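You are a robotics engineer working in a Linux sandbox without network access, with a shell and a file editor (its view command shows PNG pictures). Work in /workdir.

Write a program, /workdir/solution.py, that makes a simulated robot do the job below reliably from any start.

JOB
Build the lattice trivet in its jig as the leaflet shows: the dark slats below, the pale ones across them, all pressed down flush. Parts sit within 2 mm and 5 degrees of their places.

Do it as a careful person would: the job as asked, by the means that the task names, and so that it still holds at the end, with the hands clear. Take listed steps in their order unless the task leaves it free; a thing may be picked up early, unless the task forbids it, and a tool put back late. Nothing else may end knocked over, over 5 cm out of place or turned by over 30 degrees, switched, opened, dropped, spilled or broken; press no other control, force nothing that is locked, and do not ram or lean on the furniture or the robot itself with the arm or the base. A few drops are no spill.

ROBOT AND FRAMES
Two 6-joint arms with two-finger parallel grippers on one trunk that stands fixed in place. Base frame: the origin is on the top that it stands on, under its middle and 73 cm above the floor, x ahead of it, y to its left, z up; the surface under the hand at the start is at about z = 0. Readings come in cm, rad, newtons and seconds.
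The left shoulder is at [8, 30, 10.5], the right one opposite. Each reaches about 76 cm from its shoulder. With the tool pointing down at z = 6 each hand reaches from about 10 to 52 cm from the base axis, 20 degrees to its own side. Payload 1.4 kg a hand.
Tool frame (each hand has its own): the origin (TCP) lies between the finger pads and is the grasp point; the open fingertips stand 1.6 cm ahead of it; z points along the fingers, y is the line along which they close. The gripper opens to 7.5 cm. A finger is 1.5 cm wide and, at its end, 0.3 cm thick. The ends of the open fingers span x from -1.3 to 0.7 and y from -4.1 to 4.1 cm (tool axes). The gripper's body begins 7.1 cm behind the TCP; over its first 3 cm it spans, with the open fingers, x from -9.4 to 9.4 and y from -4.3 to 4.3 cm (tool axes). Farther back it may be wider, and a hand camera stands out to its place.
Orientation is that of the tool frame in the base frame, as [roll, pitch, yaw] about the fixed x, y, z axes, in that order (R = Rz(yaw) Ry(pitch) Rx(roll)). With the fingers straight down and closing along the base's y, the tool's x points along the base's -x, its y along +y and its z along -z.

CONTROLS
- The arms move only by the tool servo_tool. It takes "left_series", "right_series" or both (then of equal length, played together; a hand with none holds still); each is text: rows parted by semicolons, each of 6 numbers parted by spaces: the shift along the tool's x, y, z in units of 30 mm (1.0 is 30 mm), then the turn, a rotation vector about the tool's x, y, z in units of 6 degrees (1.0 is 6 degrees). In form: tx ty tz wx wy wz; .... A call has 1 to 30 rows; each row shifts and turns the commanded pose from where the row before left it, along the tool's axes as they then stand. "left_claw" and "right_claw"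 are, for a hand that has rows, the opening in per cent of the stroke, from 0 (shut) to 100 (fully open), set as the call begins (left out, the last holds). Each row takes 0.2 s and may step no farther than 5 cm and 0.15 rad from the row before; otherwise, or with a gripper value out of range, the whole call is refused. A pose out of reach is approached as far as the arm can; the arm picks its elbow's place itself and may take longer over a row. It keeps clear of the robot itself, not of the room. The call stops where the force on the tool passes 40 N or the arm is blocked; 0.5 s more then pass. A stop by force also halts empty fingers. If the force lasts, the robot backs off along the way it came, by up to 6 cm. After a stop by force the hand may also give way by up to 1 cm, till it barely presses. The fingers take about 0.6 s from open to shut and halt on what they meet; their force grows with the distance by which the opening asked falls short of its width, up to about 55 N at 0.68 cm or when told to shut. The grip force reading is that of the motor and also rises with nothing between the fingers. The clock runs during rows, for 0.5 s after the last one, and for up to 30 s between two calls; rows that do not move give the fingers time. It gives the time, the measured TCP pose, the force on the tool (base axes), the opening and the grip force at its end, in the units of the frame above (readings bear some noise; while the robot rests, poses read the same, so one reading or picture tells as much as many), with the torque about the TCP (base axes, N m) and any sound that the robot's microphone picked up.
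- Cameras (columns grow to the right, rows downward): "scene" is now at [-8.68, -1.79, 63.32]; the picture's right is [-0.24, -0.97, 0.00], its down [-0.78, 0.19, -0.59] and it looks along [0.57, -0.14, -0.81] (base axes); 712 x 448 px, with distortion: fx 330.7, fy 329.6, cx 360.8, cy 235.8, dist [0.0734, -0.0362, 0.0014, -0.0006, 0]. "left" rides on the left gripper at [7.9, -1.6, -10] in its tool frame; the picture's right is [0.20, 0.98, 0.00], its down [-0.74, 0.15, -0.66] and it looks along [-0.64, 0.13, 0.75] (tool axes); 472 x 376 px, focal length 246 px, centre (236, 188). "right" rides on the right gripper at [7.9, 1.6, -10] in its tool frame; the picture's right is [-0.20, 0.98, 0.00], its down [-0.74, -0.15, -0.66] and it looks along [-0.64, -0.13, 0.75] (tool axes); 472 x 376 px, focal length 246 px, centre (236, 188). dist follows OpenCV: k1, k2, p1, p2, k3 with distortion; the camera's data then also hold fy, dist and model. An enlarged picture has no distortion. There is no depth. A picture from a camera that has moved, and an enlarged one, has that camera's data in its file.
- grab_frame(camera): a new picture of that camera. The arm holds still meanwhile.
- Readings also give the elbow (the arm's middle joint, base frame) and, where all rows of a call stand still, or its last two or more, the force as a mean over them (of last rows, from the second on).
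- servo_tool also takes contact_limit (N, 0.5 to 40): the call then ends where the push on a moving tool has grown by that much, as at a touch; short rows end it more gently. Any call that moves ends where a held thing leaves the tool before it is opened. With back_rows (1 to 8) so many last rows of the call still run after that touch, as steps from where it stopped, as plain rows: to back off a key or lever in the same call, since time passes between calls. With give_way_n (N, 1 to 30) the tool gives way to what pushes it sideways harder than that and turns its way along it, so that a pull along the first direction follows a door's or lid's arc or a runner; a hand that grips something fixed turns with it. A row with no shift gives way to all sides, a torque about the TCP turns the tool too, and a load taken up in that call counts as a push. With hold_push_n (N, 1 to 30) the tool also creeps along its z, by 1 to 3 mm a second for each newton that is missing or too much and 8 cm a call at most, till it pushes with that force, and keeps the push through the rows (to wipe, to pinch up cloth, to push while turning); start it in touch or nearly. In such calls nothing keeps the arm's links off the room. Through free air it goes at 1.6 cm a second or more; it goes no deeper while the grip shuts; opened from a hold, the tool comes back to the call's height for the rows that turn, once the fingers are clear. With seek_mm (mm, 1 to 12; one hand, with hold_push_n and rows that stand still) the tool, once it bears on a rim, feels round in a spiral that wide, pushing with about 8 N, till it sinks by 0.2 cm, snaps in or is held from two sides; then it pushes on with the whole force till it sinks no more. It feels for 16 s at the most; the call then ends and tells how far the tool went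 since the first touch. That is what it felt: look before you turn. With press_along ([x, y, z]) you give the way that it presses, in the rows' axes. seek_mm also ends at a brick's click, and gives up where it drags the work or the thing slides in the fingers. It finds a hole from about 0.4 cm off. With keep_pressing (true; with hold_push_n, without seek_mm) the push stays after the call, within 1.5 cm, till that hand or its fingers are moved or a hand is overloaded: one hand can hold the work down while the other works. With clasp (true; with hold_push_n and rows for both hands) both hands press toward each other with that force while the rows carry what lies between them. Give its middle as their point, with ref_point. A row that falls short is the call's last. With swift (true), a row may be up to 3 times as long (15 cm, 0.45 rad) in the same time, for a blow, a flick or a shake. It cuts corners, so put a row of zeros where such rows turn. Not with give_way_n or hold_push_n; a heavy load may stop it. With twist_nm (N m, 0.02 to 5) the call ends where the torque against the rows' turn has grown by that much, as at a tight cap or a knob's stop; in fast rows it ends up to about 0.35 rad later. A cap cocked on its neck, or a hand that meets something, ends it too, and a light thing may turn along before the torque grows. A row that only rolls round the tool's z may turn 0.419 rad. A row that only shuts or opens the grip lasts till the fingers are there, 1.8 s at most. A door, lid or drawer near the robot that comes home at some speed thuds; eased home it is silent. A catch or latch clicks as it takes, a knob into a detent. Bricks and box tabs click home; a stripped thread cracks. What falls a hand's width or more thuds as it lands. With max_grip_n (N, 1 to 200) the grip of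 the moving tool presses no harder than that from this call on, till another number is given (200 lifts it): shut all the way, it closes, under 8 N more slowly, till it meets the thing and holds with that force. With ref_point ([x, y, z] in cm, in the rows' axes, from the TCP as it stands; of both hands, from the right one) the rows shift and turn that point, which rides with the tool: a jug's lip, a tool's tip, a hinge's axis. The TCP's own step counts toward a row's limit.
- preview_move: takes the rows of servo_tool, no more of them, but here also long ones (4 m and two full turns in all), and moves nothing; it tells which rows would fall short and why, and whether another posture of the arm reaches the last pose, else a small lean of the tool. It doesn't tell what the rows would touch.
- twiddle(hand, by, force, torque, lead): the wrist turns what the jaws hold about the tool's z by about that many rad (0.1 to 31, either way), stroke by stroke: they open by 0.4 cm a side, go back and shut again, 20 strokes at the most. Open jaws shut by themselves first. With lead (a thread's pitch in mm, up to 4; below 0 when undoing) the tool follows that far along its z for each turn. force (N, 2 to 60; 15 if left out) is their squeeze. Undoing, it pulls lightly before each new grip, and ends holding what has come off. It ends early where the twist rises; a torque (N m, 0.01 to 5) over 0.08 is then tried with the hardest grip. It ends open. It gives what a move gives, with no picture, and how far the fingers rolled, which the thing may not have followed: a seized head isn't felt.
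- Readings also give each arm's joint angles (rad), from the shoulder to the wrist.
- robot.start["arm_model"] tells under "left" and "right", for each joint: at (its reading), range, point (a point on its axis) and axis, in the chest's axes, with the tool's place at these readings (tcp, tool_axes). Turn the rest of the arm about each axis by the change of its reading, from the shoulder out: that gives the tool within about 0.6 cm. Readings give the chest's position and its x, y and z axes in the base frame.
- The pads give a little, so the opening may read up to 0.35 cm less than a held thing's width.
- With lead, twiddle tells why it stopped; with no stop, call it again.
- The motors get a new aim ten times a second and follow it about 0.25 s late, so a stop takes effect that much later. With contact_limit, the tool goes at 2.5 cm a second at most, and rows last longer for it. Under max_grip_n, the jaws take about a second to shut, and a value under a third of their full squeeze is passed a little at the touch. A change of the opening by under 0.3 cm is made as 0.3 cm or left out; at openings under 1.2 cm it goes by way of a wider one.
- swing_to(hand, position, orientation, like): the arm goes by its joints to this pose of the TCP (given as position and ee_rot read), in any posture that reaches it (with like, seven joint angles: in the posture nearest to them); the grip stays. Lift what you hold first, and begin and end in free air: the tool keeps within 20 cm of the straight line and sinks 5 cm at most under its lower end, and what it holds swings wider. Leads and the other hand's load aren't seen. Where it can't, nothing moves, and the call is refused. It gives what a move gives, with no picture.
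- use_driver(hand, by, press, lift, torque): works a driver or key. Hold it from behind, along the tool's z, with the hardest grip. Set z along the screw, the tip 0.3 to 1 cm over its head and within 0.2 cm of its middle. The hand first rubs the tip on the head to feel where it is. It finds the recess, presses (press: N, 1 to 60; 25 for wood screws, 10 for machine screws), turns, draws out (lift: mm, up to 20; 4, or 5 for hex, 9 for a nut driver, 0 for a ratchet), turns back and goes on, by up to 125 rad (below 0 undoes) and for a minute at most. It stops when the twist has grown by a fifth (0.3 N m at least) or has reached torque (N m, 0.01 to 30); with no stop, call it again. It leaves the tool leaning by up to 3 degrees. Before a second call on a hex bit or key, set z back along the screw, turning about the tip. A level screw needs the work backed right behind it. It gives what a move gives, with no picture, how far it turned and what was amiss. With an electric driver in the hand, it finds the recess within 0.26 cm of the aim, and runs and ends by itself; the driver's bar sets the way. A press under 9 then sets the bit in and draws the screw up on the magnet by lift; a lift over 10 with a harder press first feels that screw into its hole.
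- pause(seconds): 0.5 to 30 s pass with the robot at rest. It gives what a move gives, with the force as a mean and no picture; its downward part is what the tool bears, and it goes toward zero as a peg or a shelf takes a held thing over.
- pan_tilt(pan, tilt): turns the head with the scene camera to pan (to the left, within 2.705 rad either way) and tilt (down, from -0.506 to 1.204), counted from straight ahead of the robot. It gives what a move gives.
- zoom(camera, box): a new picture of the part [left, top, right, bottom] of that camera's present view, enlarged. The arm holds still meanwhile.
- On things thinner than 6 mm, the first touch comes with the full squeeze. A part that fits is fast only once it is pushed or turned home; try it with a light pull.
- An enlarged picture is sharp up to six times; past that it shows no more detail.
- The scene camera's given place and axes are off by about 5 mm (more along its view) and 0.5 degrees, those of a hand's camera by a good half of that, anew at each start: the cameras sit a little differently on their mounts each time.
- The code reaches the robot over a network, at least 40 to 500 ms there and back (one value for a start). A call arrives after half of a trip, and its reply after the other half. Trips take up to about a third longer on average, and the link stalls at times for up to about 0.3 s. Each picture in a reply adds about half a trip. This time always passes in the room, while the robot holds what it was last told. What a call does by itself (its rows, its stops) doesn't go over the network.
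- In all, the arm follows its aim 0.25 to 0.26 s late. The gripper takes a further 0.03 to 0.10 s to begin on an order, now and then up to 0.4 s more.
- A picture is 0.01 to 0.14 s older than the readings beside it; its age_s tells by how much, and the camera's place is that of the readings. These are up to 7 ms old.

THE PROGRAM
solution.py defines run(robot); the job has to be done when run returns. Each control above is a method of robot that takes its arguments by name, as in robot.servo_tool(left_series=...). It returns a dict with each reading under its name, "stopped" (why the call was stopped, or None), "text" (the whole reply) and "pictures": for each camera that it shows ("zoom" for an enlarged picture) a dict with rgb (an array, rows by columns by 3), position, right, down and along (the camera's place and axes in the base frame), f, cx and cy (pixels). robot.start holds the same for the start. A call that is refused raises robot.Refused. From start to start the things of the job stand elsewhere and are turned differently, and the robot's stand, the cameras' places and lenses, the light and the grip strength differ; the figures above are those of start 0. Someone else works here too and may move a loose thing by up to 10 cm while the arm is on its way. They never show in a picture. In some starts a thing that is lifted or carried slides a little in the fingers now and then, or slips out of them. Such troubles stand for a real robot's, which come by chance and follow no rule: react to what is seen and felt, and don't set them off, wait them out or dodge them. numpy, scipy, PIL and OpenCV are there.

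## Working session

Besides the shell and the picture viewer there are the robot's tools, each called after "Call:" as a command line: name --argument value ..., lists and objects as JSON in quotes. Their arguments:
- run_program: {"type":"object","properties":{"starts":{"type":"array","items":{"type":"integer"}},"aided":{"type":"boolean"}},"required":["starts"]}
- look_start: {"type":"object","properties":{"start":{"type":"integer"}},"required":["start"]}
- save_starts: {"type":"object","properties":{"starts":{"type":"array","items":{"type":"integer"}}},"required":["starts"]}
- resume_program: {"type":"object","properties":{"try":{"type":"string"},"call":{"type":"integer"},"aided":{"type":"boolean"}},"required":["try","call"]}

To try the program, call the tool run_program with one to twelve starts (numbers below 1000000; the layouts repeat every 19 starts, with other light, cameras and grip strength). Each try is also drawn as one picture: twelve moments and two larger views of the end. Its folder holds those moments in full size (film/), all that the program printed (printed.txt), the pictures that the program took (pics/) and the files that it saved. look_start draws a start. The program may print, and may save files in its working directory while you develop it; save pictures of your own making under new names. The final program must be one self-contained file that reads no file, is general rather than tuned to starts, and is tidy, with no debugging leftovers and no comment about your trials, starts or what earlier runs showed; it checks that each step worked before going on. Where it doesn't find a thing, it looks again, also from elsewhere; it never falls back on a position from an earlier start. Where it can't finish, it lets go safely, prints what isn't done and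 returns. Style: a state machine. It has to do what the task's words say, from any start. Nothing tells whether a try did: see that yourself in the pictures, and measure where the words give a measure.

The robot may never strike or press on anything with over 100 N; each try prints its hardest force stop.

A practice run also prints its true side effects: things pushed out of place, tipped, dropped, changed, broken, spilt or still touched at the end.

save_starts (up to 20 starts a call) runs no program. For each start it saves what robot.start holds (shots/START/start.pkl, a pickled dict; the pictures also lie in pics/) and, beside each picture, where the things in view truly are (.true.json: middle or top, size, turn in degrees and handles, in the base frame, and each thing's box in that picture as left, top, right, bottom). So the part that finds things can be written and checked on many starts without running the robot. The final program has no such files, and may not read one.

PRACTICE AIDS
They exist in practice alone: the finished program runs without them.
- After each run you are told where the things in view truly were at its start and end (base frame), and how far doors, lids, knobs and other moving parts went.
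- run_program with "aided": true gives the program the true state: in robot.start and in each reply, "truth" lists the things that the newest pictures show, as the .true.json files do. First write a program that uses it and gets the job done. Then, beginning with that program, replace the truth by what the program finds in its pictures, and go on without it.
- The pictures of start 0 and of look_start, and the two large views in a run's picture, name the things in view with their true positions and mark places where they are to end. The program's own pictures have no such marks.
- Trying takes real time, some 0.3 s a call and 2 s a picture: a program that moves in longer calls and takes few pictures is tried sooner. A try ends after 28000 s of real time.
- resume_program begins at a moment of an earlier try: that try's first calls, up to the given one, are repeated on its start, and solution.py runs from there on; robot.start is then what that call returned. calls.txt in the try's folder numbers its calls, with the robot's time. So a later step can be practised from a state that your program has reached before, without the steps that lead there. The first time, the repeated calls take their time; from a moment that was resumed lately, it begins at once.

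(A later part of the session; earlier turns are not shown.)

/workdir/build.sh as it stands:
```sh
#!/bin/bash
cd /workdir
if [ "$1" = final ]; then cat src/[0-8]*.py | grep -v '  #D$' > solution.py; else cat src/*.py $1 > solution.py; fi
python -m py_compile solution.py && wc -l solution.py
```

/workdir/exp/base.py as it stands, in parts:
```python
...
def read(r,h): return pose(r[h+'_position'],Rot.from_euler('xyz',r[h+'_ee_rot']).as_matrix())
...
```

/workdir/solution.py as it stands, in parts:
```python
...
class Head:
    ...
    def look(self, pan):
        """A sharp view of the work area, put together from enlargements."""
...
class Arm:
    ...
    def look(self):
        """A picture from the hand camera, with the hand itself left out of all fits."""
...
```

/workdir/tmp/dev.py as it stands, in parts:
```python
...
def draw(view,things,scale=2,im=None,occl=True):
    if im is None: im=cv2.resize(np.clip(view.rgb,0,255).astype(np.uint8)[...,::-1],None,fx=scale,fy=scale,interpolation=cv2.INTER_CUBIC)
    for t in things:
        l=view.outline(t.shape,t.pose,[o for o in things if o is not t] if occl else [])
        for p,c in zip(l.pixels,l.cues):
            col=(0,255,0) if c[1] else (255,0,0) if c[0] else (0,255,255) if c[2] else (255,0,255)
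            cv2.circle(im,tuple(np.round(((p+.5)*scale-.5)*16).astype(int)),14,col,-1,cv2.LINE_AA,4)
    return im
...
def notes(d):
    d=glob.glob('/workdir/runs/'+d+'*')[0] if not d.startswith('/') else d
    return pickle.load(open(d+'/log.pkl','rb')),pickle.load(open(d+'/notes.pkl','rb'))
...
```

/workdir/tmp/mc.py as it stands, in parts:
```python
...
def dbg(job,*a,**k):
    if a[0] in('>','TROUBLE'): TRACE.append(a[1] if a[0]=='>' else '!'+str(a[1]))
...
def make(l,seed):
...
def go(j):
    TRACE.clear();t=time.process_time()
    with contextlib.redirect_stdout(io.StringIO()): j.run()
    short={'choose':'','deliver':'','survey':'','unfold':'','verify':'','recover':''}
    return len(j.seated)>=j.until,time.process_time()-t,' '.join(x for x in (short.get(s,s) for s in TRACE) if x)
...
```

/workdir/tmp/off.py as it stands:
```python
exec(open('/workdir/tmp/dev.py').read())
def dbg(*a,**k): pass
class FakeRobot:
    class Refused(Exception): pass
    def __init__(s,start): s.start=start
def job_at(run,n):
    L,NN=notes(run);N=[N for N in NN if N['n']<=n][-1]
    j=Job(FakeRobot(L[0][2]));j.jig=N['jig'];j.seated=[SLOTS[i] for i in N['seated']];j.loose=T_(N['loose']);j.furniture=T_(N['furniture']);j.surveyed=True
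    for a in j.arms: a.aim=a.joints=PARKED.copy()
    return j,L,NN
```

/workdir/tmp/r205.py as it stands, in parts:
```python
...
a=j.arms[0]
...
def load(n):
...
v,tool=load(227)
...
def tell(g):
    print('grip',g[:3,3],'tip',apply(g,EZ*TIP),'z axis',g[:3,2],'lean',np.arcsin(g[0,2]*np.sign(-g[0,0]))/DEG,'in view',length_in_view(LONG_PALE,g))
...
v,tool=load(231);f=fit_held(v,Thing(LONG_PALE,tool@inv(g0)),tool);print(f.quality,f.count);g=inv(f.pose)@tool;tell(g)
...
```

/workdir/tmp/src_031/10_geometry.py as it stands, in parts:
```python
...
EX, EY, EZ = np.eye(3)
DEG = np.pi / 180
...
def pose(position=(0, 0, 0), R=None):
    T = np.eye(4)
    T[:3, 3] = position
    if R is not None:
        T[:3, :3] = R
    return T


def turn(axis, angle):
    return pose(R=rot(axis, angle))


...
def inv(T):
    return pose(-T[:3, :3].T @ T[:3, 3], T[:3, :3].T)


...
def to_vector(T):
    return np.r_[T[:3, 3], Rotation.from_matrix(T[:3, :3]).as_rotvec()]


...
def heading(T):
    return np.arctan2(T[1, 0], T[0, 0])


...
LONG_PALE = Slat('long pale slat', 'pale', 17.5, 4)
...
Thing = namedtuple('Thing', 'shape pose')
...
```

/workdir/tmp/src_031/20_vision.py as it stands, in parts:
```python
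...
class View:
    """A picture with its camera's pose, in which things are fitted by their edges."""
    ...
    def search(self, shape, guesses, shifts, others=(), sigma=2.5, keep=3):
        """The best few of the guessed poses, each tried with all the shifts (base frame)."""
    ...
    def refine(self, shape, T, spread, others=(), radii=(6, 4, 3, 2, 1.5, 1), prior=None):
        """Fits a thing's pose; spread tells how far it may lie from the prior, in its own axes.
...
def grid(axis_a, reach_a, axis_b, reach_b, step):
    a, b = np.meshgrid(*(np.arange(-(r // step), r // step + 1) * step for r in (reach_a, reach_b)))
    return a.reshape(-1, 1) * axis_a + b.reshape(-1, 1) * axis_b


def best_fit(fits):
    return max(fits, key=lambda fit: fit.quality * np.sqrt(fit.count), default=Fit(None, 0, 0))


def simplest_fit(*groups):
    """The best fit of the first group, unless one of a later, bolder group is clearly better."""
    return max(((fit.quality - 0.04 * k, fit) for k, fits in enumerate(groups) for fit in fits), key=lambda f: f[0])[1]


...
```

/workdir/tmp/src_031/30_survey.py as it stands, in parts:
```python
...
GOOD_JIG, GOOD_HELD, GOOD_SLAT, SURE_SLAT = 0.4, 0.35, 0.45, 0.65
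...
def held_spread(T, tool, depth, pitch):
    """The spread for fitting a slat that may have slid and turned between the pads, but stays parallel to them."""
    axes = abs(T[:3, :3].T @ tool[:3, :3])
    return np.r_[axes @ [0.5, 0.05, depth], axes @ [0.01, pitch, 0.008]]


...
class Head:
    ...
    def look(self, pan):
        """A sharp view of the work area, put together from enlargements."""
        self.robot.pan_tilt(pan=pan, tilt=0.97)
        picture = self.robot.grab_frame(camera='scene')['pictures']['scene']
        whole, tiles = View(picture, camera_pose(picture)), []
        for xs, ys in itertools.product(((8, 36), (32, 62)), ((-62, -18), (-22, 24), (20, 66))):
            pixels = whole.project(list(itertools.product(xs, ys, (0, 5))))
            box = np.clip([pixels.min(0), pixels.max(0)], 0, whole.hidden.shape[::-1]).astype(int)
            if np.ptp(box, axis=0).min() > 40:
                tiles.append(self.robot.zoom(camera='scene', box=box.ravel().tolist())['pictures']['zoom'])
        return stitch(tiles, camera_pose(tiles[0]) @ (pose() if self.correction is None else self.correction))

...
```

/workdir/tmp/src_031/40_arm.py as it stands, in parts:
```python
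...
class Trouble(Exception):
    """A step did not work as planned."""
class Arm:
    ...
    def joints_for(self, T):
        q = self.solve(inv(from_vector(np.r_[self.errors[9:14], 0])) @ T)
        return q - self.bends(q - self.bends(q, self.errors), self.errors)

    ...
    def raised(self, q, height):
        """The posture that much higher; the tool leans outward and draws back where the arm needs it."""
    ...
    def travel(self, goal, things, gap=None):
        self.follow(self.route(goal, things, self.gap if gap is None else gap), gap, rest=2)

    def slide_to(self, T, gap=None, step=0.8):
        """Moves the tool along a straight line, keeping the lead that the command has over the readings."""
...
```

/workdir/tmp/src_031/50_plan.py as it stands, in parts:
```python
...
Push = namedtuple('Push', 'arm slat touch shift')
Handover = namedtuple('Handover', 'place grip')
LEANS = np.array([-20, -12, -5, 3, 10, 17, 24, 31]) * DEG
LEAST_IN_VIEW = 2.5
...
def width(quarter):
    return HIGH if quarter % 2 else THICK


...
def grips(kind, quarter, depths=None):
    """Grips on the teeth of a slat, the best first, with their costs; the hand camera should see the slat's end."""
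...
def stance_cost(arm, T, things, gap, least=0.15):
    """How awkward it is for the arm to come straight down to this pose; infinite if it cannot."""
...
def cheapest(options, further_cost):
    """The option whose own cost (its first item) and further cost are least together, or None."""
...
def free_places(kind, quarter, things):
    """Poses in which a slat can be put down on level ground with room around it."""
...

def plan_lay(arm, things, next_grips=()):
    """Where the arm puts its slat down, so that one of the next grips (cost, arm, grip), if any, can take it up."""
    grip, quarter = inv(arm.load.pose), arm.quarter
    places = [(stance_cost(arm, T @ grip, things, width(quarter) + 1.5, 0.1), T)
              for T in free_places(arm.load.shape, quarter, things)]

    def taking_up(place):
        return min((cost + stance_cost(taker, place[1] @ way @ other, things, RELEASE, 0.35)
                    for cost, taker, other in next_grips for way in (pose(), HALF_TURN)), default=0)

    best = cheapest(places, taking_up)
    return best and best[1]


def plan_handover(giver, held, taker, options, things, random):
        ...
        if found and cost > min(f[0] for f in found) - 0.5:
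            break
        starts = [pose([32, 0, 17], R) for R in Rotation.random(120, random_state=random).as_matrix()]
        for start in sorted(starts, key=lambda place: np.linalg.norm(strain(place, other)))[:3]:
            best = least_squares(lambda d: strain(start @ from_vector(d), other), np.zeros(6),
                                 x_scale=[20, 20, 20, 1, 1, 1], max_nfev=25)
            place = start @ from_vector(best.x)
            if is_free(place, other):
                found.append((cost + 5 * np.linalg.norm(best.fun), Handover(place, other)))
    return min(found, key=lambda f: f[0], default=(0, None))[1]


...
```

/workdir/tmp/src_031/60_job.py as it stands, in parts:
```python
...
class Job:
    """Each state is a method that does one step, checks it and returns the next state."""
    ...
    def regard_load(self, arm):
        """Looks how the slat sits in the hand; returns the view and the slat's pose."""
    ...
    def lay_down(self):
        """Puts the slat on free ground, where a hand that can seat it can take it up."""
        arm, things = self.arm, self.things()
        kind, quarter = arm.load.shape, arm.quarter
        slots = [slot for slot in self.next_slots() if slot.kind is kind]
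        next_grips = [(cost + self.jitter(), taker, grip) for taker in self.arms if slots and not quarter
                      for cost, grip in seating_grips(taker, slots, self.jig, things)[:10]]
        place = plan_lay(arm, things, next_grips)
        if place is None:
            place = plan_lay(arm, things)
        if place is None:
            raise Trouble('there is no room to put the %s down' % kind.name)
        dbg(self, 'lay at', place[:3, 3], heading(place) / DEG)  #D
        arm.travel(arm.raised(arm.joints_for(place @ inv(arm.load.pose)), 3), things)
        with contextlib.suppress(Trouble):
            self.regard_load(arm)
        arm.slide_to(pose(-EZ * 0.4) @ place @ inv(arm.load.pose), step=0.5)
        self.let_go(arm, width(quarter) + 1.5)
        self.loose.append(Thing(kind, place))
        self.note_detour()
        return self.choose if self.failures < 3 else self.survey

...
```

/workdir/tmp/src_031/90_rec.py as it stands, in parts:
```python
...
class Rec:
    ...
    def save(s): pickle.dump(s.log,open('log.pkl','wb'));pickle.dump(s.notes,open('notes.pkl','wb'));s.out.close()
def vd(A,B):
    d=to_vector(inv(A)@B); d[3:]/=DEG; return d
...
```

View /workdir/tmp/a.png

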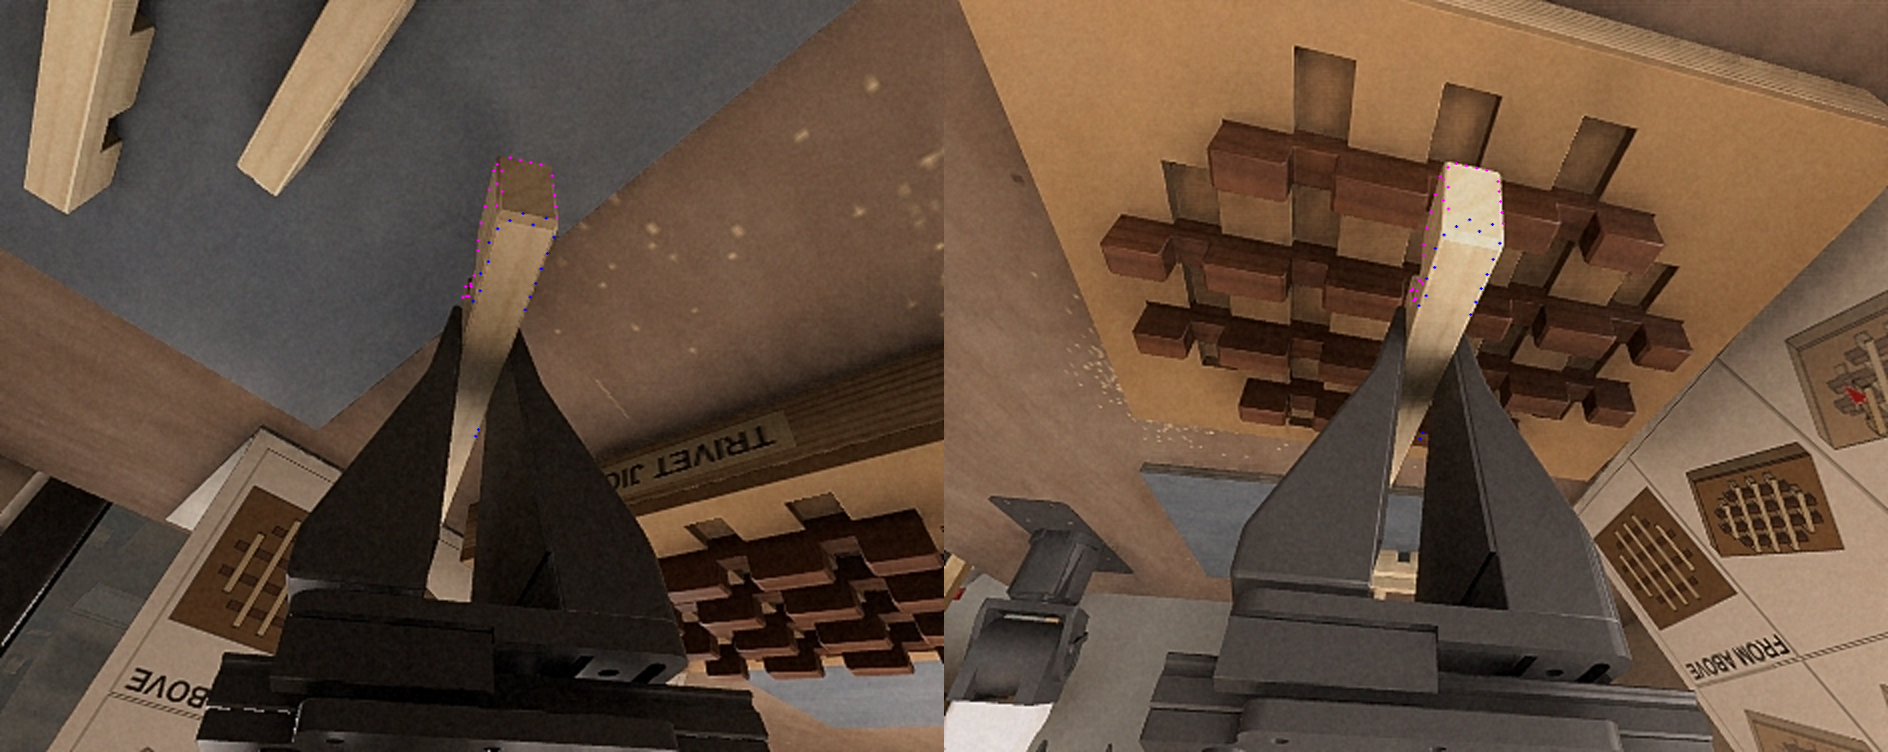

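```bash
cd /workdir && grep -n "def simplest_fit" -A14 src/20_vision.py && grep -n "def refine" -A45 src/20_vision.py && cat >> tmp/r205.py <<'E'
print('----')
T=tool@inv(g0);kind=LONG_PALE
free=held_spread(T,tool,0.6,0.08)
res=[]
for an in range(-36,37,6):
  for dx in(-.5,0,.5):
    for dz in(-.6,0,.6):
      G=tool@pose([dx,0,dz+1])@turn('y',an*DEG)@pose([0,0,-1])@inv(tool)@T
      f=v.refine(kind,G,free)
      if f.pose is not None: res.append(f)
res.sort(key=lambda f:-f.quality)
ims=[]
seen=[]
for f in res:
    if any(abs(f.pose-s).max()<.08 for s in seen): continue
    seen.append(f.pose)
    g=inv(f.pose)@tool;print('%.2f %.1f'%(f.quality,f.count),end=' ');tell(g)
    a.load=Thing(kind,inv(g));print('   lay',plan_lay(a,th) is not None)
    if len(seen)<=2: ims.append(draw(v,[Thing(kind,f.pose)],3)[150:950,500:1100])
    if len(seen)>9: break
cv2.imwrite('/workdir/tmp/a.png',np.hstack(ims))
E
python3 tmp/r205.py | sed -n '/----/,$p'
```

```text
188:def simplest_fit(*groups):
189-    """The best fit of the first group, unless one of a later, bolder group is clearly better."""
190-    return max(((fit.quality - 0.04 * k, fit) for k, fits in enumerate(groups) for fit in fits), key=lambda f: f[0])[1]
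191-
192-
193-def camera_pose(picture):
194-    U, _, V = np.linalg.svd(np.c_[picture['right'], picture['down'], picture['along']])
195-    return pose(picture['position'], U @ V)
196-
197-
153:    def refine(self, shape, T, spread, others=(), radii=(6, 4, 3, 2, 1.5, 1), prior=None):
154-        """Fits a thing's pose; spread tells how far it may lie from the prior, in its own axes.
155-
156-        Blur shifts all edges of one sort alike; these shifts are fitted along with the pose.
157-        """
158-        prior = T if prior is None else prior
159-        stiffness = np.diag(1 / np.square(np.r_[spread, [EDGE_SHIFT] * 4]))
160-        for radius in radii:
161-            line = self.outline(shape, T, others)
162-            if len(line.points) < 10:
163-                return Fit(T, 0, 0)
164-            offsets, merit = self.edges_near(line, radius)
165-            J = np.c_[self.jacobian(line, T), line.cues, ~line.cues.any(1)]
166-            pull, d = np.r_[to_vector(inv(T) @ prior), np.zeros(4)], np.zeros(10)
167-            for _ in range(5):
168-                w = line.weights * merit / (1 + (2 * (offsets - J @ d) / radius) ** 2) ** 2
169-                d = np.linalg.solve(J.T @ (J * w[:, None]) + stiffness, J.T @ (w * offsets) + stiffness @ pull)
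170-            T = T @ from_vector(d[:6])
171-        match = merit * np.exp(-0.5 * (offsets - J @ d) ** 2)
172-        return Fit(T, np.average(match, weights=line.weights), line.weights.sum())
173-
174-    def across_view(self, reach, step):
175-        """A grid of shifts at right angles to the line of sight."""
176-        return grid(self.camera[:3, 0], reach, self.camera[:3, 1], reach, step)
177-
178-
179-def grid(axis_a, reach_a, axis_b, reach_b, step):
180-    a, b = np.meshgrid(*(np.arange(-(r // step), r // step + 1) * step for r in (reach_a, reach_b)))
181-    return a.reshape(-1, 1) * axis_a + b.reshape(-1, 1) * axis_b
182-
183-
184-def best_fit(fits):
185-    return max(fits, key=lambda fit: fit.quality * np.sqrt(fit.count), default=Fit(None, 0, 0))
186-
187-
188-def simplest_fit(*groups):
189-    """The best fit of the first group, unless one of a later, bolder group is clearly better."""
190-    return max(((fit.quality - 0.04 * k, fit) for k, fits in enumerate(groups) for fit in fits), key=lambda f: f[0])[1]
191-
192-
193-def camera_pose(picture):
194-    U, _, V = np.linalg.svd(np.c_[picture['right'], picture['down'], picture['along']])
195-    return pose(picture['position'], U @ V)
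196-
197-
----
0.64 32.0 grip [-4.49  0.03  1.18] tip [-3.98  0.03 -0.34] z axis [ 0.32  0.   -0.95] lean 18.54048472346181 in view 4.772803281582702
   lay True
0.64 31.0 grip [-4.51  0.02  1.17] tip [-4.05  0.02 -0.37] z axis [ 0.28  0.   -0.96] lean 16.5059377979328 in view 4.695573119747599
   lay True
0.63 31.0 grip [-4.49  0.03  1.17] tip [-4.01  0.03 -0.36] z axis [ 0.3   0.   -0.95] lean 17.63321633377014 in view 4.74419133940696
   lay True
0.63 31.0 grip [-4.44  0.04  1.09] tip [-3.96  0.04 -0.43] z axis [ 0.3   0.   -0.95] lean 17.564357231940868 in view 4.794643543987527
   lay True
0.59 32.0 grip [-4.55  0.02  1.29] tip [-4.    0.02 -0.22] z axis [ 0.34  0.   -0.94] lean 19.995761908242944 in view 4.749241292462051
   lay True
0.55 32.0 grip [-4.44  0.03  1.  ] tip [-4.05  0.03 -0.55] z axis [ 0.24  0.   -0.97] lean 14.138582903058301 in view 4.704221617683125
   lay True
0.55 32.0 grip [-4.57  0.03  1.34] tip [-3.98  0.03 -0.15] z axis [ 0.37  0.   -0.93] lean 21.6298417995164 in view 4.77244318708733
   lay True
0.54 28.5 grip [-4.29  0.04  0.72] tip [-3.97  0.04 -0.85] z axis [ 0.2   0.   -0.98] lean 11.615201176008974 in view 4.780982985780731
   lay True
0.53 29.5 grip [-4.01 -0.02 -0.  ] tip [-4.43 -0.01 -1.54] z axis [-0.26  0.   -0.96] lean -15.270025901781487 in view 4.315212472316664
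   lay False
0.53 29.0 grip [-4.02  0.   -0.24] tip [-4.46  0.01 -1.78] z axis [-0.28  0.   -0.96] lean -16.298279902771334 in view 4.285255471651035
   lay False
```

View /workdir/tmp/a.png

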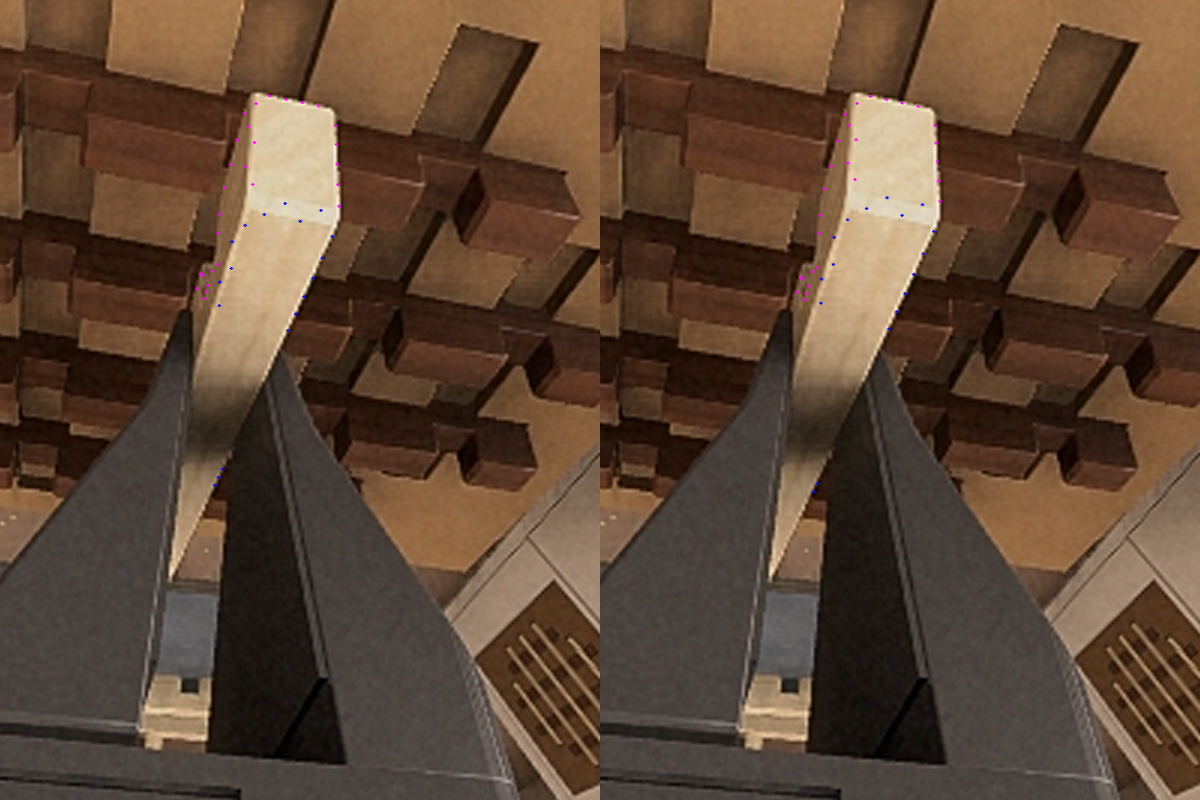

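```bash
cd /workdir && sed -n 80,152p src/20_vision.py; cat tmp/tru.py; cat tmp/bias.py; ls runs/*/log.pkl | wc -l; ls runs/*/log.pkl | cut -d/ -f2 | tr '\n' ' '; nproc
```

```text
        lean = abs((across * face).sum(1)) - abs((across * other).sum(1))
        share = np.where(crease, border[:, 0] if shape.look == 'pale' else 0.5, lean < 0)[:, None]
        point = point - bevel * (share * face + (1 - share) * other)
        pixels = self.project(point, T)
        keep = (front_a | front_b) & self.shows(pixels)
        inner = shape.boxes + [[0.1], [-0.1]]
        keep &= ~crosses(point, eye, inner)
        for thing in others:
            M = inv(thing.pose) @ T
            keep &= ~crosses(apply(M, point + 0.3 * ray), apply(M, eye), thing.shape.boxes + [[-0.1], [0.1]])
        point, pixels, face, other, along, ray = (a[keep] for a in (point, pixels, face, other, along, ray))
        tangent = unit(self.project(point + 0.01 * along, T) - pixels)
        inward = np.c_[-tangent[:, 1], tangent[:, 0]]
        inward *= np.sign((inward * (self.project(point - 0.01 * other, T) - pixels)).sum(1))[:, None]
        top = face @ T[2, :3] > 0.7
        free = ~crease[keep] & ~crosses(point, point - 30 * ray, inner)
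        cues, weights = np.zeros((len(point), 3), np.float32), np.ones(len(point))
        if shape.look == 'dark':
            cues[free, 1], cues[top & ~free, 0] = 1, 1
            weights[~free] = 0.4
        elif shape.look == 'pale':
            cues[top, 0] = 1
            weights[~top] = 0.5
        else:
            cues[:] = {'jig': (1, 0, 0), 'leaflet': (1, 0, 0), 'board': (0, 0, 1), 'finger': (-1, 0, 0)}[shape.look]
        return Outline(point, pixels, inward, cues, weights)

    def edges_near(self, line, radius):
        """For each outline point, the offset of the likeliest edge in the picture and its merit."""
        sigma = 0.7 if radius < 5 else 1.4
        step, span = 0.7 * sigma, 4
        count = int(2.5 * radius / step) + span
        offsets = np.arange(-count, count + 1) * step
        xy = (line.pixels[:, None] + offsets[:, None] * line.inward[:, None]).astype(np.float32)
        rgb = cv2.remap(self.blurred(sigma), xy, None, cv2.INTER_CUBIC, borderMode=cv2.BORDER_REPLICATE)
        cues = colour_cues(rgb)
        change = cues[:, 2 * span:] - cues[:, :-2 * span]
        contrast = np.where(line.cues.any(1)[:, None], (change * line.cues[:, None]).sum(2), abs(change).max(2))
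        contrast = np.maximum(contrast, 0) ** 2
        slope = np.linalg.norm(rgb[:, 2:] - rgb[:, :-2], axis=2)[:, span - 2:2 - span]
        a, b, c = slope[:, :-2], slope[:, 1:-1], slope[:, 2:]
        merit = ((b >= a) & (b > c)) * contrast / (contrast + 0.12 ** 2) * b / (b + 5)
        found = offsets[span:-span] + step * 0.5 * (a - c) / np.minimum(a - 2 * b + c, -1e-6)
        best = np.arange(len(rgb)), (merit * np.exp(-0.5 * (found / radius) ** 2)).argmax(1)
        return found[best] * (merit[best] > 0), merit[best]

    def jacobian(self, line, T):
        """How far the outline points move across their edges with a small motion of the thing."""
        M = inv(self.camera) @ T
        X = apply(M, line.points)
        g = np.c_[line.inward, -(line.inward * X[:, :2]).sum(1) / X[:, 2]] * self.focal / X[:, 2:] @ M[:3, :3]
        return np.c_[g, np.cross(line.points, g)]

    def search(self, shape, guesses, shifts, others=(), sigma=2.5, keep=3):
        """The best few of the guessed poses, each tried with all the shifts (base frame)."""
        gx, gy = self.field(sigma)
        found = []
        for T in guesses:
            line = self.outline(shape, T, others)
            signed = line.cues.any(1).sum() >= 10
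            use = line.cues.any(1) | ~signed
            if use.sum() < 10:
                continue
            pixels = self.project(apply(T, line.points[use]) + shifts[:, None]).astype(np.float32)
            normals = (line.inward * line.weights[:, None])[use].T.astype(np.float32)[..., None]
            rise = sum(cv2.remap(g, pixels, None, cv2.INTER_NEAREST) * n for g, n in zip((gx, gy), normals))
            score = (rise * line.cues[use]).sum((1, 2)) if signed else abs(rise).max(2).sum(1)
            for _ in range(keep):
                k = score.argmax()
                found.append((score[k] / np.sqrt(use.sum()), pose(shifts[k]) @ T))
                score[np.linalg.norm(shifts - shifts[k], axis=1) < 0.8] = -np.inf
        return [T for _, T in sorted(found, key=lambda f: -f[0])[:keep]]

exec(open('/workdir/tmp/dev.py').read())
import re
def vec(s): return np.array([float(x) for x in re.search(r'\[([^\]]*)\]',s).group(1).split()])
rows=[]
for d in sum((sorted(glob.glob('/workdir/runs/'+a+'*')) for a in sys.argv[1:]),[]):
    L=pickle.load(open(d+'/log.pkl','rb'));wait=False;kind=None
    for l in open(d+'/debug.txt'):
        w=l.split()
        if len(w)<2: continue
        if w[1]=='plan': kind=' '.join(w[3:6])
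        if w[1]=='plunged': wait=True;pl=vec(l)
        elif w[1]=='ERR' and wait:
            wait=False;n=int(w[0]);e=vec(l);tr=L[n][2]['truth']
            J=[t for t in tr if 'jig' in t['name']]
            if not J: continue
            Jp=pose([*J[0]['centre'][:2],JIG_TOP],rot('z',J[0]['yaw']*DEG))
            C=[t for t in tr if t['name'] in KIND and KIND[t['name']].name==kind and t['centre'][2]>4]
            for t in C:
                if t['foot_top_z'][1]>5.65 or (e[[2,5]].mean()>.28 and 'dark' in kind and len(C)==1):
                        for s in SLOTS:
                            if s.kind is KIND[t['name']]:
                                o=apply(inv(Jp@s.pose),t['centre'])
                                if np.linalg.norm(o[:2])<1: print(d[-10:],n,s.kind.name[:10],'true',o,t['tilt'],t['foot_top_z'],'meas %.2f %.2f %.2f'%(e[0],e[[1,4]].mean(),e[[2,5]].mean()),'skew %.2f pitch %.2f'%(e[4]-e[1],e[5]-e[2]))
exec(open('/workdir/tmp/off.py').read())
import re
from multiprocessing import Pool
def vec(s): return np.array([float(x) for x in re.search(r'\[([^\]]*)\]',s).group(1).split()])
def one(d):
    try: L,NN=notes(d)
    except Exception: return []
    N={n['n']:n for n in NN if n['tag'].startswith('jig q')}
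    rows=[];cur=None;pre=None
    for l in open(d+'/debug.txt'):
        w=l.split()
        if len(w)<2: continue
        if w[1]=='settled': cur=dict(d=d.split('/')[-1],n=int(w[0]),s=vec(l),p=[],pre=pre)
        elif w[1]=='plunged' and cur: cur['pl']=vec(l)
        elif w[1]=='pressed' and cur: cur['p'].append(vec(l))
        elif w[1]=='ERR':
            pre=(int(w[0]),vec(l))
            if cur and 'pl' in cur:
                cur['e']=vec(l);n=N[int(w[0])];h=int(n['loads'][0] is None);cur['hand']='lr'[h]
                load=n['loads'][h];T=T_(n['things'])[-1];cur['kind']=T.shape.name;cur['sign']=np.sign(load[0,0]);cur['ns']=len(n['seated'])
                cur['dir']=np.degrees(np.arctan2(*(T.pose[:2,0]*cur['sign'])[::-1]));tool=n['tools'][h]
                cur['az']=np.degrees(np.arctan2(tool[1,3]-30*(1-2*h),tool[0,3]-6));cur['inview']=length_in_view(T.shape,inv(load));cur['lean']=np.degrees(np.arcsin(tool[2,0]))
                # truth before the plunge
                tr=L[cur['pre'][0]][2].get('truth') or [];n0=N[cur['pre'][0]]
                J=[x for x in tr if x['name']=='trivet jig'];c=[x for x in tr if KIND.get(x['name']) is T.shape and x['centre'][2]>5.2]
                if J and c:
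                    th=T_(n0['things']);rel=th[-1].pose[:3,3]-th[0].pose[:3,3]
                    cur['bias']=(rel-(np.array(c[0]['centre'])-J[0]['centre']))[:2]@T.pose[:2,0]*cur['sign']
                rows.append(cur);cur=None
    return rows
if __name__=='__main__':
    R=sum(Pool(2).map(one,sorted(glob.glob('/workdir/runs/'+sys.argv[1]+'*'))),[])
    pickle.dump(R,open('/workdir/tmp/bias_%s.pkl'%sys.argv[1],'wb'))
94
004_start1 005_start1 005_start4 006_start1 007_start19 007_start20 007_start21 007_start22 008_start23 008_start24 008_start25 008_start26 008_start27 008_start28 008_start29 008_start30 008_start31 008_start32 008_start33 008_start34 009_start35 009_start36 009_start37 010_start3 010_start4 011_start4 012_start4 012_start5 013_start4 013_start5 014_start4 015_start13 015_start4 016_start4 017_start13 017_start4 018_start0 018_start1 018_start2 018_start9 019_start0 019_start1 019_start2 019_start9 020_start41 020_start43 020_start44 020_start45 020_start46 020_start48 020_start49 020_start50 021_start42 021_start51 021_start52 021_start53 021_start54 021_start55 021_start56 021_start69 022_start57 022_start58 022_start59 022_start60 022_start61 022_start62 022_start64 022_start72 023_start63 023_start65 023_start66 023_start67 023_start68 023_start70 023_start77 023_start91 026_start110 026_start113 026_start64 029_start128 029_start129 029_start130 029_start140 029_start148 029_start170 030_start110 030_start113 030_start129 030_start134 030_start148 030_start167 030_start170 030_start186 032_start205 2
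```

```bash
cd /workdir && python3 - <<'E'
import glob,re,numpy as np
n=0
for f in sorted(glob.glob('runs/0[23]*/debug.txt')):
    prev=''
    for l in open(f):
        w=l.split()
        if len(w)>2 and w[1]=='>': st=w[2]
        if len(w)>2 and w[1]=='held':
            n+=1
            v=np.array([float(x) for x in re.search(r'\[([^\]]*)\]',l).group(1).split()])
            if max(abs(v[4]),abs(v[5]))>2.5 or abs(v[2])>.3 or abs(v[0])>.6 or float(w[3].split('/')[0])<.42: print(f[5:17],st,l.strip())
print(n)
E
```

```text
020_start41/ seat 94 held q 0.41/53 [ 0.01 -0.   -0.   -0.02 -0.    0.04]
020_start41/ seat 140 held q 0.61/40 [-0.02  0.   -0.61  0.02 -6.44 -0.07]
020_start41/ seat 230 held q 0.67/34 [-0.06  0.   -0.27  0.13  3.78 -0.11]
020_start44/ seat 82 held q 0.41/53 [ 0.01  0.01  0.   -0.01 -0.   -0.12]
020_start46/ hand_over 316 held q 0.54/33 [  0.26   0.31  -0.01   0.05   0.04 -10.57]
020_start46/ lay_down 318 held q 0.61/51 [-0.08 -0.43  0.03 -0.07 -0.02 11.31]
021_start51/ seat 314 held q 0.74/35 [-0.02  0.01 -0.35 -0.07  4.01 -0.07]
021_start51/ lay_down 396 held q 0.65/39 [-0.    0.01 -0.56  0.05 10.54 -0.11]
021_start56/ pick 250 held q 0.68/32 [-0.17  0.    0.46 -0.08 -0.49  0.22]
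021_start69/ seat 148 held q 0.41/45 [ 0.15  0.    0.02  0.03  0.01 -0.29]
021_start69/ pick 185 held q 0.56/57 [ 0.27  0.01 -1.23 -0.02 -6.42  0.06]
022_start57/ seat 89 held q 0.41/49 [-0.09  0.01 -0.   -0.11  0.01  0.  ]
022_start57/ seat 182 held q 0.63/43 [-0.18  0.   -0.83 -0.09 13.32  0.13]
022_start59/ pick 316 held q 0.61/22 [  0.37  -0.     0.67   0.02 -16.99   0.03]
023_start65/ hand_over 81 held q 0.54/56 [-4.    0.01 -0.01  0.07 -0.07 -0.02]
023_start65/ hand_over 95 held q 0.53/11 [  4.29  -0.01   1.47  -0.   -15.39   0.16]
023_start66/ lay_down 304 held q 0.66/41 [-0.04  0.01 -0.44 -0.03 -4.68 -0.13]
023_start67/ seat 278 held q 0.67/24 [ -0.24   0.     0.68   0.07 -11.66   0.02]
023_start67/ lay_down 280 held q 0.67/30 [ 0.1  -0.01 -0.6   0.01 11.27  0.  ]
023_start70/ hand_over 142 held q 0.37/41 [ 0.14  0.01  0.05 -0.01 -0.   -0.29]
023_start70/ hand_over 295 held q 0.66/25 [ 0.23 -0.    0.68  0.03 15.58 -0.04]
023_start77/ hand_over 327 held q 0.37/49 [ 0.04 -0.03  0.02 -0.02 -0.07 -0.01]
026_start110 pick 256 held q 0.37/58 [ 0.12 -0.01  0.    0.01  0.12  0.  ]
026_start113 lay_down 367 held q 0.56/31 [ -0.47  -0.01   1.87   0.12 -16.51  -0.  ]
030_start134 hand_over 414 held q 0.37/43 [ 0.09 -0.   -0.    0.01  0.    0.01]
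030_start167 pick 127 held q 0.71/47 [ 0.09  0.03 -1.13  0.1  -4.99  0.32]
030_start186 pick 128 held q 0.69/48 [  0.26   0.01  -1.72   0.02 -10.87  -0.04]
030_start186 lay_down 336 held q 0.62/41 [-0.04 -0.   -0.43  0.11  6.52 -0.02]
2276
```

```bash
cd /workdir && cat > tmp/heldset.py <<'E'
exec(open('/workdir/tmp/off.py').read())
rng=np.random.default_rng(0);S=[]
for d in sorted(glob.glob('/workdir/runs/02[2369]*')+glob.glob('/workdir/runs/03[02]*')):
    try: L,NN=notes(d)
    except Exception: continue
    H=[N for N in NN if N['tag'].startswith('held q') and float(N['tag'].split()[2].split('/')[0])>.5]
    for i in rng.permutation(len(H))[:10]:
        N=H[i];n=N['n']
        if L[n][0]!='grab_frame': continue
        h='lr'.index(L[n][1]['camera'][0])
        if N['loads'][h] is None: continue
        name,T=N['things'][0];tool=N['tools'][h];pr=tool@N['loads'][h]
        if abs(vd(pr,T)).max()>.8: continue
        p=L[n][2]['pictures'][L[n][1]['camera']]
        S.append(dict(id=(d[-12:],n),pic={k:p[k] for k in('rgb','f','cx','cy')},cam=N['camera'],hidden=N['hidden'],name=name,T=T,tool=tool,prior=pr))
pickle.dump(S,open('/workdir/tmp/heldset.pkl','wb'));print(len(S))
E
python3 tmp/heldset.py
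cat > tmp/heldtest.py <<'E'
import os
os.environ['OMP_NUM_THREADS']=os.environ['OPENBLAS_NUM_THREADS']='1'
exec(open('/workdir/tmp/off.py').read())
from multiprocessing import Pool
cv2.setNumThreads(1)
S=pickle.load(open('/workdir/tmp/heldset.pkl','rb'))
def old(view, slat, tool):
    kind, T = slat
    firm, free = held_spread(T, tool, 0.05, 0.004), held_spread(T, tool, 0.6, 0.08)
    slid = view.search(kind, [T], grid(T[:3, 0], kind.length / 2, EZ, 0, 0.1))
    turned = [tool @ turn('y', a * DEG) @ inv(tool) @ T for a in range(-24, 25, 6)]
    turned = view.search(kind, turned, grid(tool[:3, 0], 4.5, tool[:3, 2], 1.2, 0.15))
    def fits(guesses, spread):
        return [view.refine(kind, G @ pose(EX * step), spread) for G in guesses for step in (-0.25, 0, 0.25)]
    unmoved = fits([T], firm)
    best = best_fit(unmoved)
    least = 0.87 * best.count if best.quality > 0.5 else 0
    return simplest_fit(unmoved, fits(slid, firm), [fit for fit in fits(turned, free) if fit.count >= least])
def one(a):
    i,fn=a;s=S[i];v=View(s['pic'],s['cam']);v.hidden=np.unpackbits(s['hidden'])[:v.hidden.size].reshape(v.hidden.shape)
    kind=globals()[s['name']];tool=s['tool'];rng=np.random.default_rng(i);out=[]
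    ang=rng.uniform(4,16)*rng.choice([-1,1])
    for prior in(s['prior'],tool@pose([rng.normal()*.25,0,1-rng.uniform(0,.4)])@turn('y',ang*DEG)@pose(-EZ)@inv(tool)@s['T']):
        t=time.process_time();f=globals()[fn](v,Thing(kind,prior),tool);d=vd(s['T'],f.pose)
        out.append((np.linalg.norm(d[3:]),np.linalg.norm((inv(f.pose)@tool-inv(s['T'])@tool)[:3,3]),f.quality,time.process_time()-t))
    return out
if __name__=='__main__':
  for fn in sys.argv[1:]:
    R=np.array(Pool(2).map(one,[(i,fn) for i in range(len(S))]))
    for k,n in enumerate(('still','slid')):
        e=R[:,k];print(fn,n,'>2deg',(e[:,0]>2).sum(),'>4',(e[:,0]>4).sum(),'>10',(e[:,0]>10).sum(),'>17',(e[:,0]>17).sum(),'pos>.4',(e[:,1]>.4).sum(),'lowq',(e[:,2]<GOOD_HELD).sum(),'of',len(e),'t %.2f'%e[:,3].mean())
    np.save('/workdir/tmp/ht_%s.npy'%fn,R)
E
time python3 tmp/heldtest.py old
```

```text
327
old still >2deg 0 >4 0 >10 0 >17 0 pos>.4 0 lowq 0 of 327 t 0.13
old slid >2deg 86 >4 55 >10 17 >17 10 pos>.4 20 lowq 0 of 327 t 0.12
real	0m41.269s
user	1m19.562s
sys	0m1.385s
```

```bash
cd /workdir && python3 - <<'E'
s=open('tmp/heldtest.py').read()
new='''
def mk(keep=1,steps=(0,),pen=0.0,reach=(0.7,0.5),angles=range(-20,21,4),cnt=0.87,wide=True,deep=None,second=0):
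  def f(view, slat, tool):
    kind, T = slat
    firm, free = held_spread(T, tool, 0.05, 0.004), held_spread(T, tool, 0.6, 0.08)
    slid = view.search(kind, [T], grid(T[:3, 0], kind.length / 2, EZ, 0, 0.1))
    pad=tool@pose(EZ)
    turned = [pad @ turn('y', a * DEG) @ inv(pad) @ T for a in angles]
    near=[G for P in turned for G in view.search(kind,[P],grid(tool[:3,0],reach[0],tool[:3,2],reach[1],0.1),keep=1)] if reach else turned
    far = view.search(kind, turned, grid(tool[:3, 0], 4.5, tool[:3, 2], 1.2, 0.15)) if wide else []
    def fits(guesses, spread,steps=(-0.25, 0, 0.25)):
        return [view.refine(kind, G @ pose(EX * step), spread) for G in guesses for step in steps]
    unmoved = fits([T], firm)
    best = best_fit(unmoved)
    least = cnt * best.count if best.quality > 0.5 else 0
    c=[fit for fit in fits(far, free)+fits(near,free,steps) if fit.count >= least]
    if deep is not None:
        c=[fit for fit in c if (inv(fit.pose)@pad)[:3,3]@(inv(T)@pad)[:3,2]-(inv(T)@pad)[:3,3]@(inv(T)@pad)[:3,2]<deep]
    G=[unmoved, fits(slid, firm), c]
    return max(((fit.quality - 0.04 * k-pen*np.linalg.norm(vd(T,fit.pose)[3:]), fit) for k, fs in enumerate(G) for fit in fs), key=lambda f: f[0])[1]
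  return f
A=mk();B=mk(reach=None);C=mk(pen=.003);D=mk(reach=None,steps=(-.25,0,.25));E=mk(cnt=.75);F=mk(deep=.5)
def one(a):'''
s=s.replace('def one(a):',new,1);open('tmp/heldtest.py','w').write(s)
E
time python3 tmp/heldtest.py A B C D E F
```

```text
A still >2deg 2 >4 1 >10 0 >17 0 pos>.4 1 lowq 0 of 327 t 0.22
A slid >2deg 59 >4 27 >10 2 >17 0 pos>.4 5 lowq 0 of 327 t 0.21
B still >2deg 1 >4 0 >10 0 >17 0 pos>.4 0 lowq 0 of 327 t 0.22
B slid >2deg 59 >4 30 >10 3 >17 1 pos>.4 5 lowq 0 of 327 t 0.21
C still >2deg 0 >4 0 >10 0 >17 0 pos>.4 1 lowq 0 of 327 t 0.23
C slid >2deg 83 >4 48 >10 7 >17 0 pos>.4 8 lowq 0 of 327 t 0.21
D still >2deg 1 >4 0 >10 0 >17 0 pos>.4 1 lowq 0 of 327 t 0.37
D slid >2deg 58 >4 28 >10 2 >17 0 pos>.4 3 lowq 0 of 327 t 0.35
E still >2deg 2 >4 1 >10 0 >17 0 pos>.4 1 lowq 0 of 327 t 0.25
E slid >2deg 59 >4 27 >10 2 >17 0 pos>.4 5 lowq 0 of 327 t 0.24
F still >2deg 1 >4 0 >10 0 >17 0 pos>.4 0 lowq 0 of 327 t 0.27
F slid >2deg 59 >4 27 >10 2 >17 0 pos>.4 5 lowq 0 of 327 t 0.25
real	8m28.059s
user	16m27.136s
sys	0m10.060s
```

```bash
cd /workdir && python3 - <<'E'
def sub(f,a,b):
    s=open(f).read();assert s.count(a)==1,(f,a);open(f,'w').write(s.replace(a,b))
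sub('src/30_survey.py','''    turned = [tool @ turn('y', a * DEG) @ inv(tool) @ T for a in range(-24, 25, 6)]
    turned = view.search(kind, turned, grid(tool[:3, 0], 4.5, tool[:3, 2], 1.2, 0.15))
''','''    pads = tool @ pose(EZ)
    turned = [pads @ turn('y', a * DEG) @ inv(pads) @ T for a in range(-20, 21, 4)]
    displaced = view.search(kind, turned, grid(tool[:3, 0], 4.5, tool[:3, 2], 1.2, 0.15))
''')
sub('src/30_survey.py','''    return simplest_fit(unmoved, fits(slid, firm), [fit for fit in fits(turned, free) if fit.count >= least])
''','''    bold = [view.refine(kind, G, free) for G in turned] + fits(displaced, free)
    return simplest_fit(unmoved, fits(slid, firm), [fit for fit in bold if fit.count >= least])
''')
sub('src/50_plan.py','''Handover = namedtuple('Handover', 'place grip')
''','''Placing = namedtuple('Placing', 'place grip')
''')
sub('src/50_plan.py','Handover(place, other)','Placing(place, other)')
sub('src/50_plan.py','''def plan_lay(arm, things, next_grips=()):
    """Where the arm puts its slat down, so that one of the next grips (cost, arm, grip), if any, can take it up."""
    grip, quarter = inv(arm.load.pose), arm.quarter
    places = [(stance_cost(arm, T @ grip, things, width(quarter) + 1.5, 0.1), T)
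              for T in free_places(arm.load.shape, quarter, things)]
''','''def laying_cost(arm, T, things):
    return stance_cost(arm, T, things, width(arm.quarter) + 1.5, 0.1)


def plain_grip(arm):
    """The ordinary grip most like the hand's own; a slat held askew turns between the pads as it meets the ground."""
    return min((grip for _, grip in grips(arm.load.shape, arm.quarter)),
               key=lambda grip: np.linalg.norm(to_vector(arm.load.pose @ grip) * [1, 1, 1, 9, 9, 9]))


def plan_lay(arm, grip, things, next_grips=()):
    """Where the arm puts its slat down, so that one of the next grips (cost, arm, grip), if any, can take it up."""
    places = [(laying_cost(arm, T @ grip, things), T) for T in free_places(arm.load.shape, arm.quarter, things)]
''')
sub('src/50_plan.py','''    best = cheapest(places, taking_up)
    return best and best[1]
''','''    best = cheapest(places, taking_up)
    return best and Placing(best[1], grip)
''')
sub('src/60_job.py','''        place = plan_lay(arm, things, next_grips)
        if place is None:
            place = plan_lay(arm, things)
        if place is None:
            raise Trouble('there is no room to put the %s down' % kind.name)
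        dbg(self, 'lay at', place[:3, 3], heading(place) / DEG)  #D
        arm.travel(arm.raised(arm.joints_for(place @ inv(arm.load.pose)), 3), things)
        with contextlib.suppress(Trouble):
            self.regard_load(arm)
        arm.slide_to(pose(-EZ * 0.4) @ place @ inv(arm.load.pose), step=0.5)
''','''        plan = (plan_lay(arm, inv(arm.load.pose), things, next_grips) or plan_lay(arm, inv(arm.load.pose), things)
                or plan_lay(arm, plain_grip(arm), things))
        if not plan:
            raise Trouble('there is no room to put the %s down' % kind.name)
        place, grip = plan
        dbg(self, 'lay at', place[:3, 3], heading(place) / DEG)  #D
        arm.travel(arm.raised(arm.joints_for(place @ grip), 3), things)
        with contextlib.suppress(Trouble):
            self.regard_load(arm)
        if laying_cost(arm, place @ inv(arm.load.pose), things) < np.inf:
            grip = inv(arm.load.pose)
        arm.slide_to(pose(-EZ * 0.4) @ place @ grip, step=0.5)
''')
E
sed -i 's/plan_lay(a,th)/plan_lay(a,inv(a.load.pose),th)/' tmp/r205.py; python3 tmp/r205.py | head -4; python3 tmp/heldtest.py fit_held
cat > tmp/mc_askew.py <<'E'
src=open('/workdir/tmp/mc.py').read().split("if __name__")[0]
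exec(src)
Job.regard_closely=lambda s,arm,view,slat:slat
def askew(a):
    j,rng=make(*a);k=rng.integers(9);count=[0];orig=j.regard_load;fired=[]
    def rl(arm):
        if len(j.seated)==k and not fired:
            count[0]+=1
            if count[0]==2:
                ang=rng.uniform(-40,40);dz=rng.uniform(-1.6,.4);fired.append((round(ang),round(dz,1)))
                arm.load=Thing(arm.load.shape,pose([rng.normal()*.5,0,1+dz])@turn('y',ang*DEG)@pose(-EZ)@arm.load.pose)
        return orig(arm)
    j.regard_load=rl;j.until=k+1
    r=go(j);return ((a,k,fired),)+r
if __name__=='__main__':
    A=[(l,s*100+l) for s in range(int(sys.argv[1]),int(sys.argv[2])) for l in range(19)];R=[]
    for r in Pool(2).imap_unordered(askew,A):
        R.append(r)
        if not r[1] or r[3].count('!')>1: print(r[0],r[1],'%.0fs'%r[2],r[3][-260:],flush=True)
    print(sum(r[1] for r in R),'of',len(R))
E
timeout 450 python3 tmp/mc_askew.py 0 2
```

```text
0.6358981003373042 31.5
grip [-4.42  0.04  1.17] tip [-4.13  0.04 -0.41] z axis [ 0.18 -0.   -0.98] lean 10.445447194687187 in view 4.615490620885522
0.6405320705955462 32.0
grip [-4.46  0.04  1.15] tip [-3.95  0.04 -0.36] z axis [ 0.32 -0.   -0.95] lean 18.738870812103958 in view 4.801965274645897
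fit_held still >2deg 1 >4 0 >10 0 >17 0 pos>.4 0 lowq 0 of 327 t 0.23
fit_held slid >2deg 59 >4 30 >10 3 >17 1 pos>.4 5 lowq 0 of 327 t 0.21
38 of 38
```

```bash
cd /workdir && ./build.sh && cat >> solution.py <<'E'

_rl,_lg=Job.regard_load,Job.let_go
STATE=dict(n=0,false=None,done=0)
def _regard(self,arm):
    k=len(self.seated)
    if STATE['false'] is not None:
        view=arm.look();arm.load=STATE['false'];return view,Thing(arm.load.shape,arm.tool@arm.load.pose)
    r=_rl(self,arm)
    if (k,STATE['done']) in((0,0),(4,1)):
        STATE['n']+=1
        if STATE['n']==2:
            STATE['n']=0;STATE['done']+=1
            arm.load=STATE['false']=Thing(arm.load.shape,pose([0,0,1-1.3])@turn('y',(26 if k else -26)*DEG)@pose(-EZ)@arm.load.pose);print('injected',k)
    return r
def _let(self,arm,gap):
    arm.look();STATE['false']=None;_lg(self,arm,gap);arm.look()
Job.regard_load,Job.let_go=_regard,_let
E
```

```text
1858 solution.py
```

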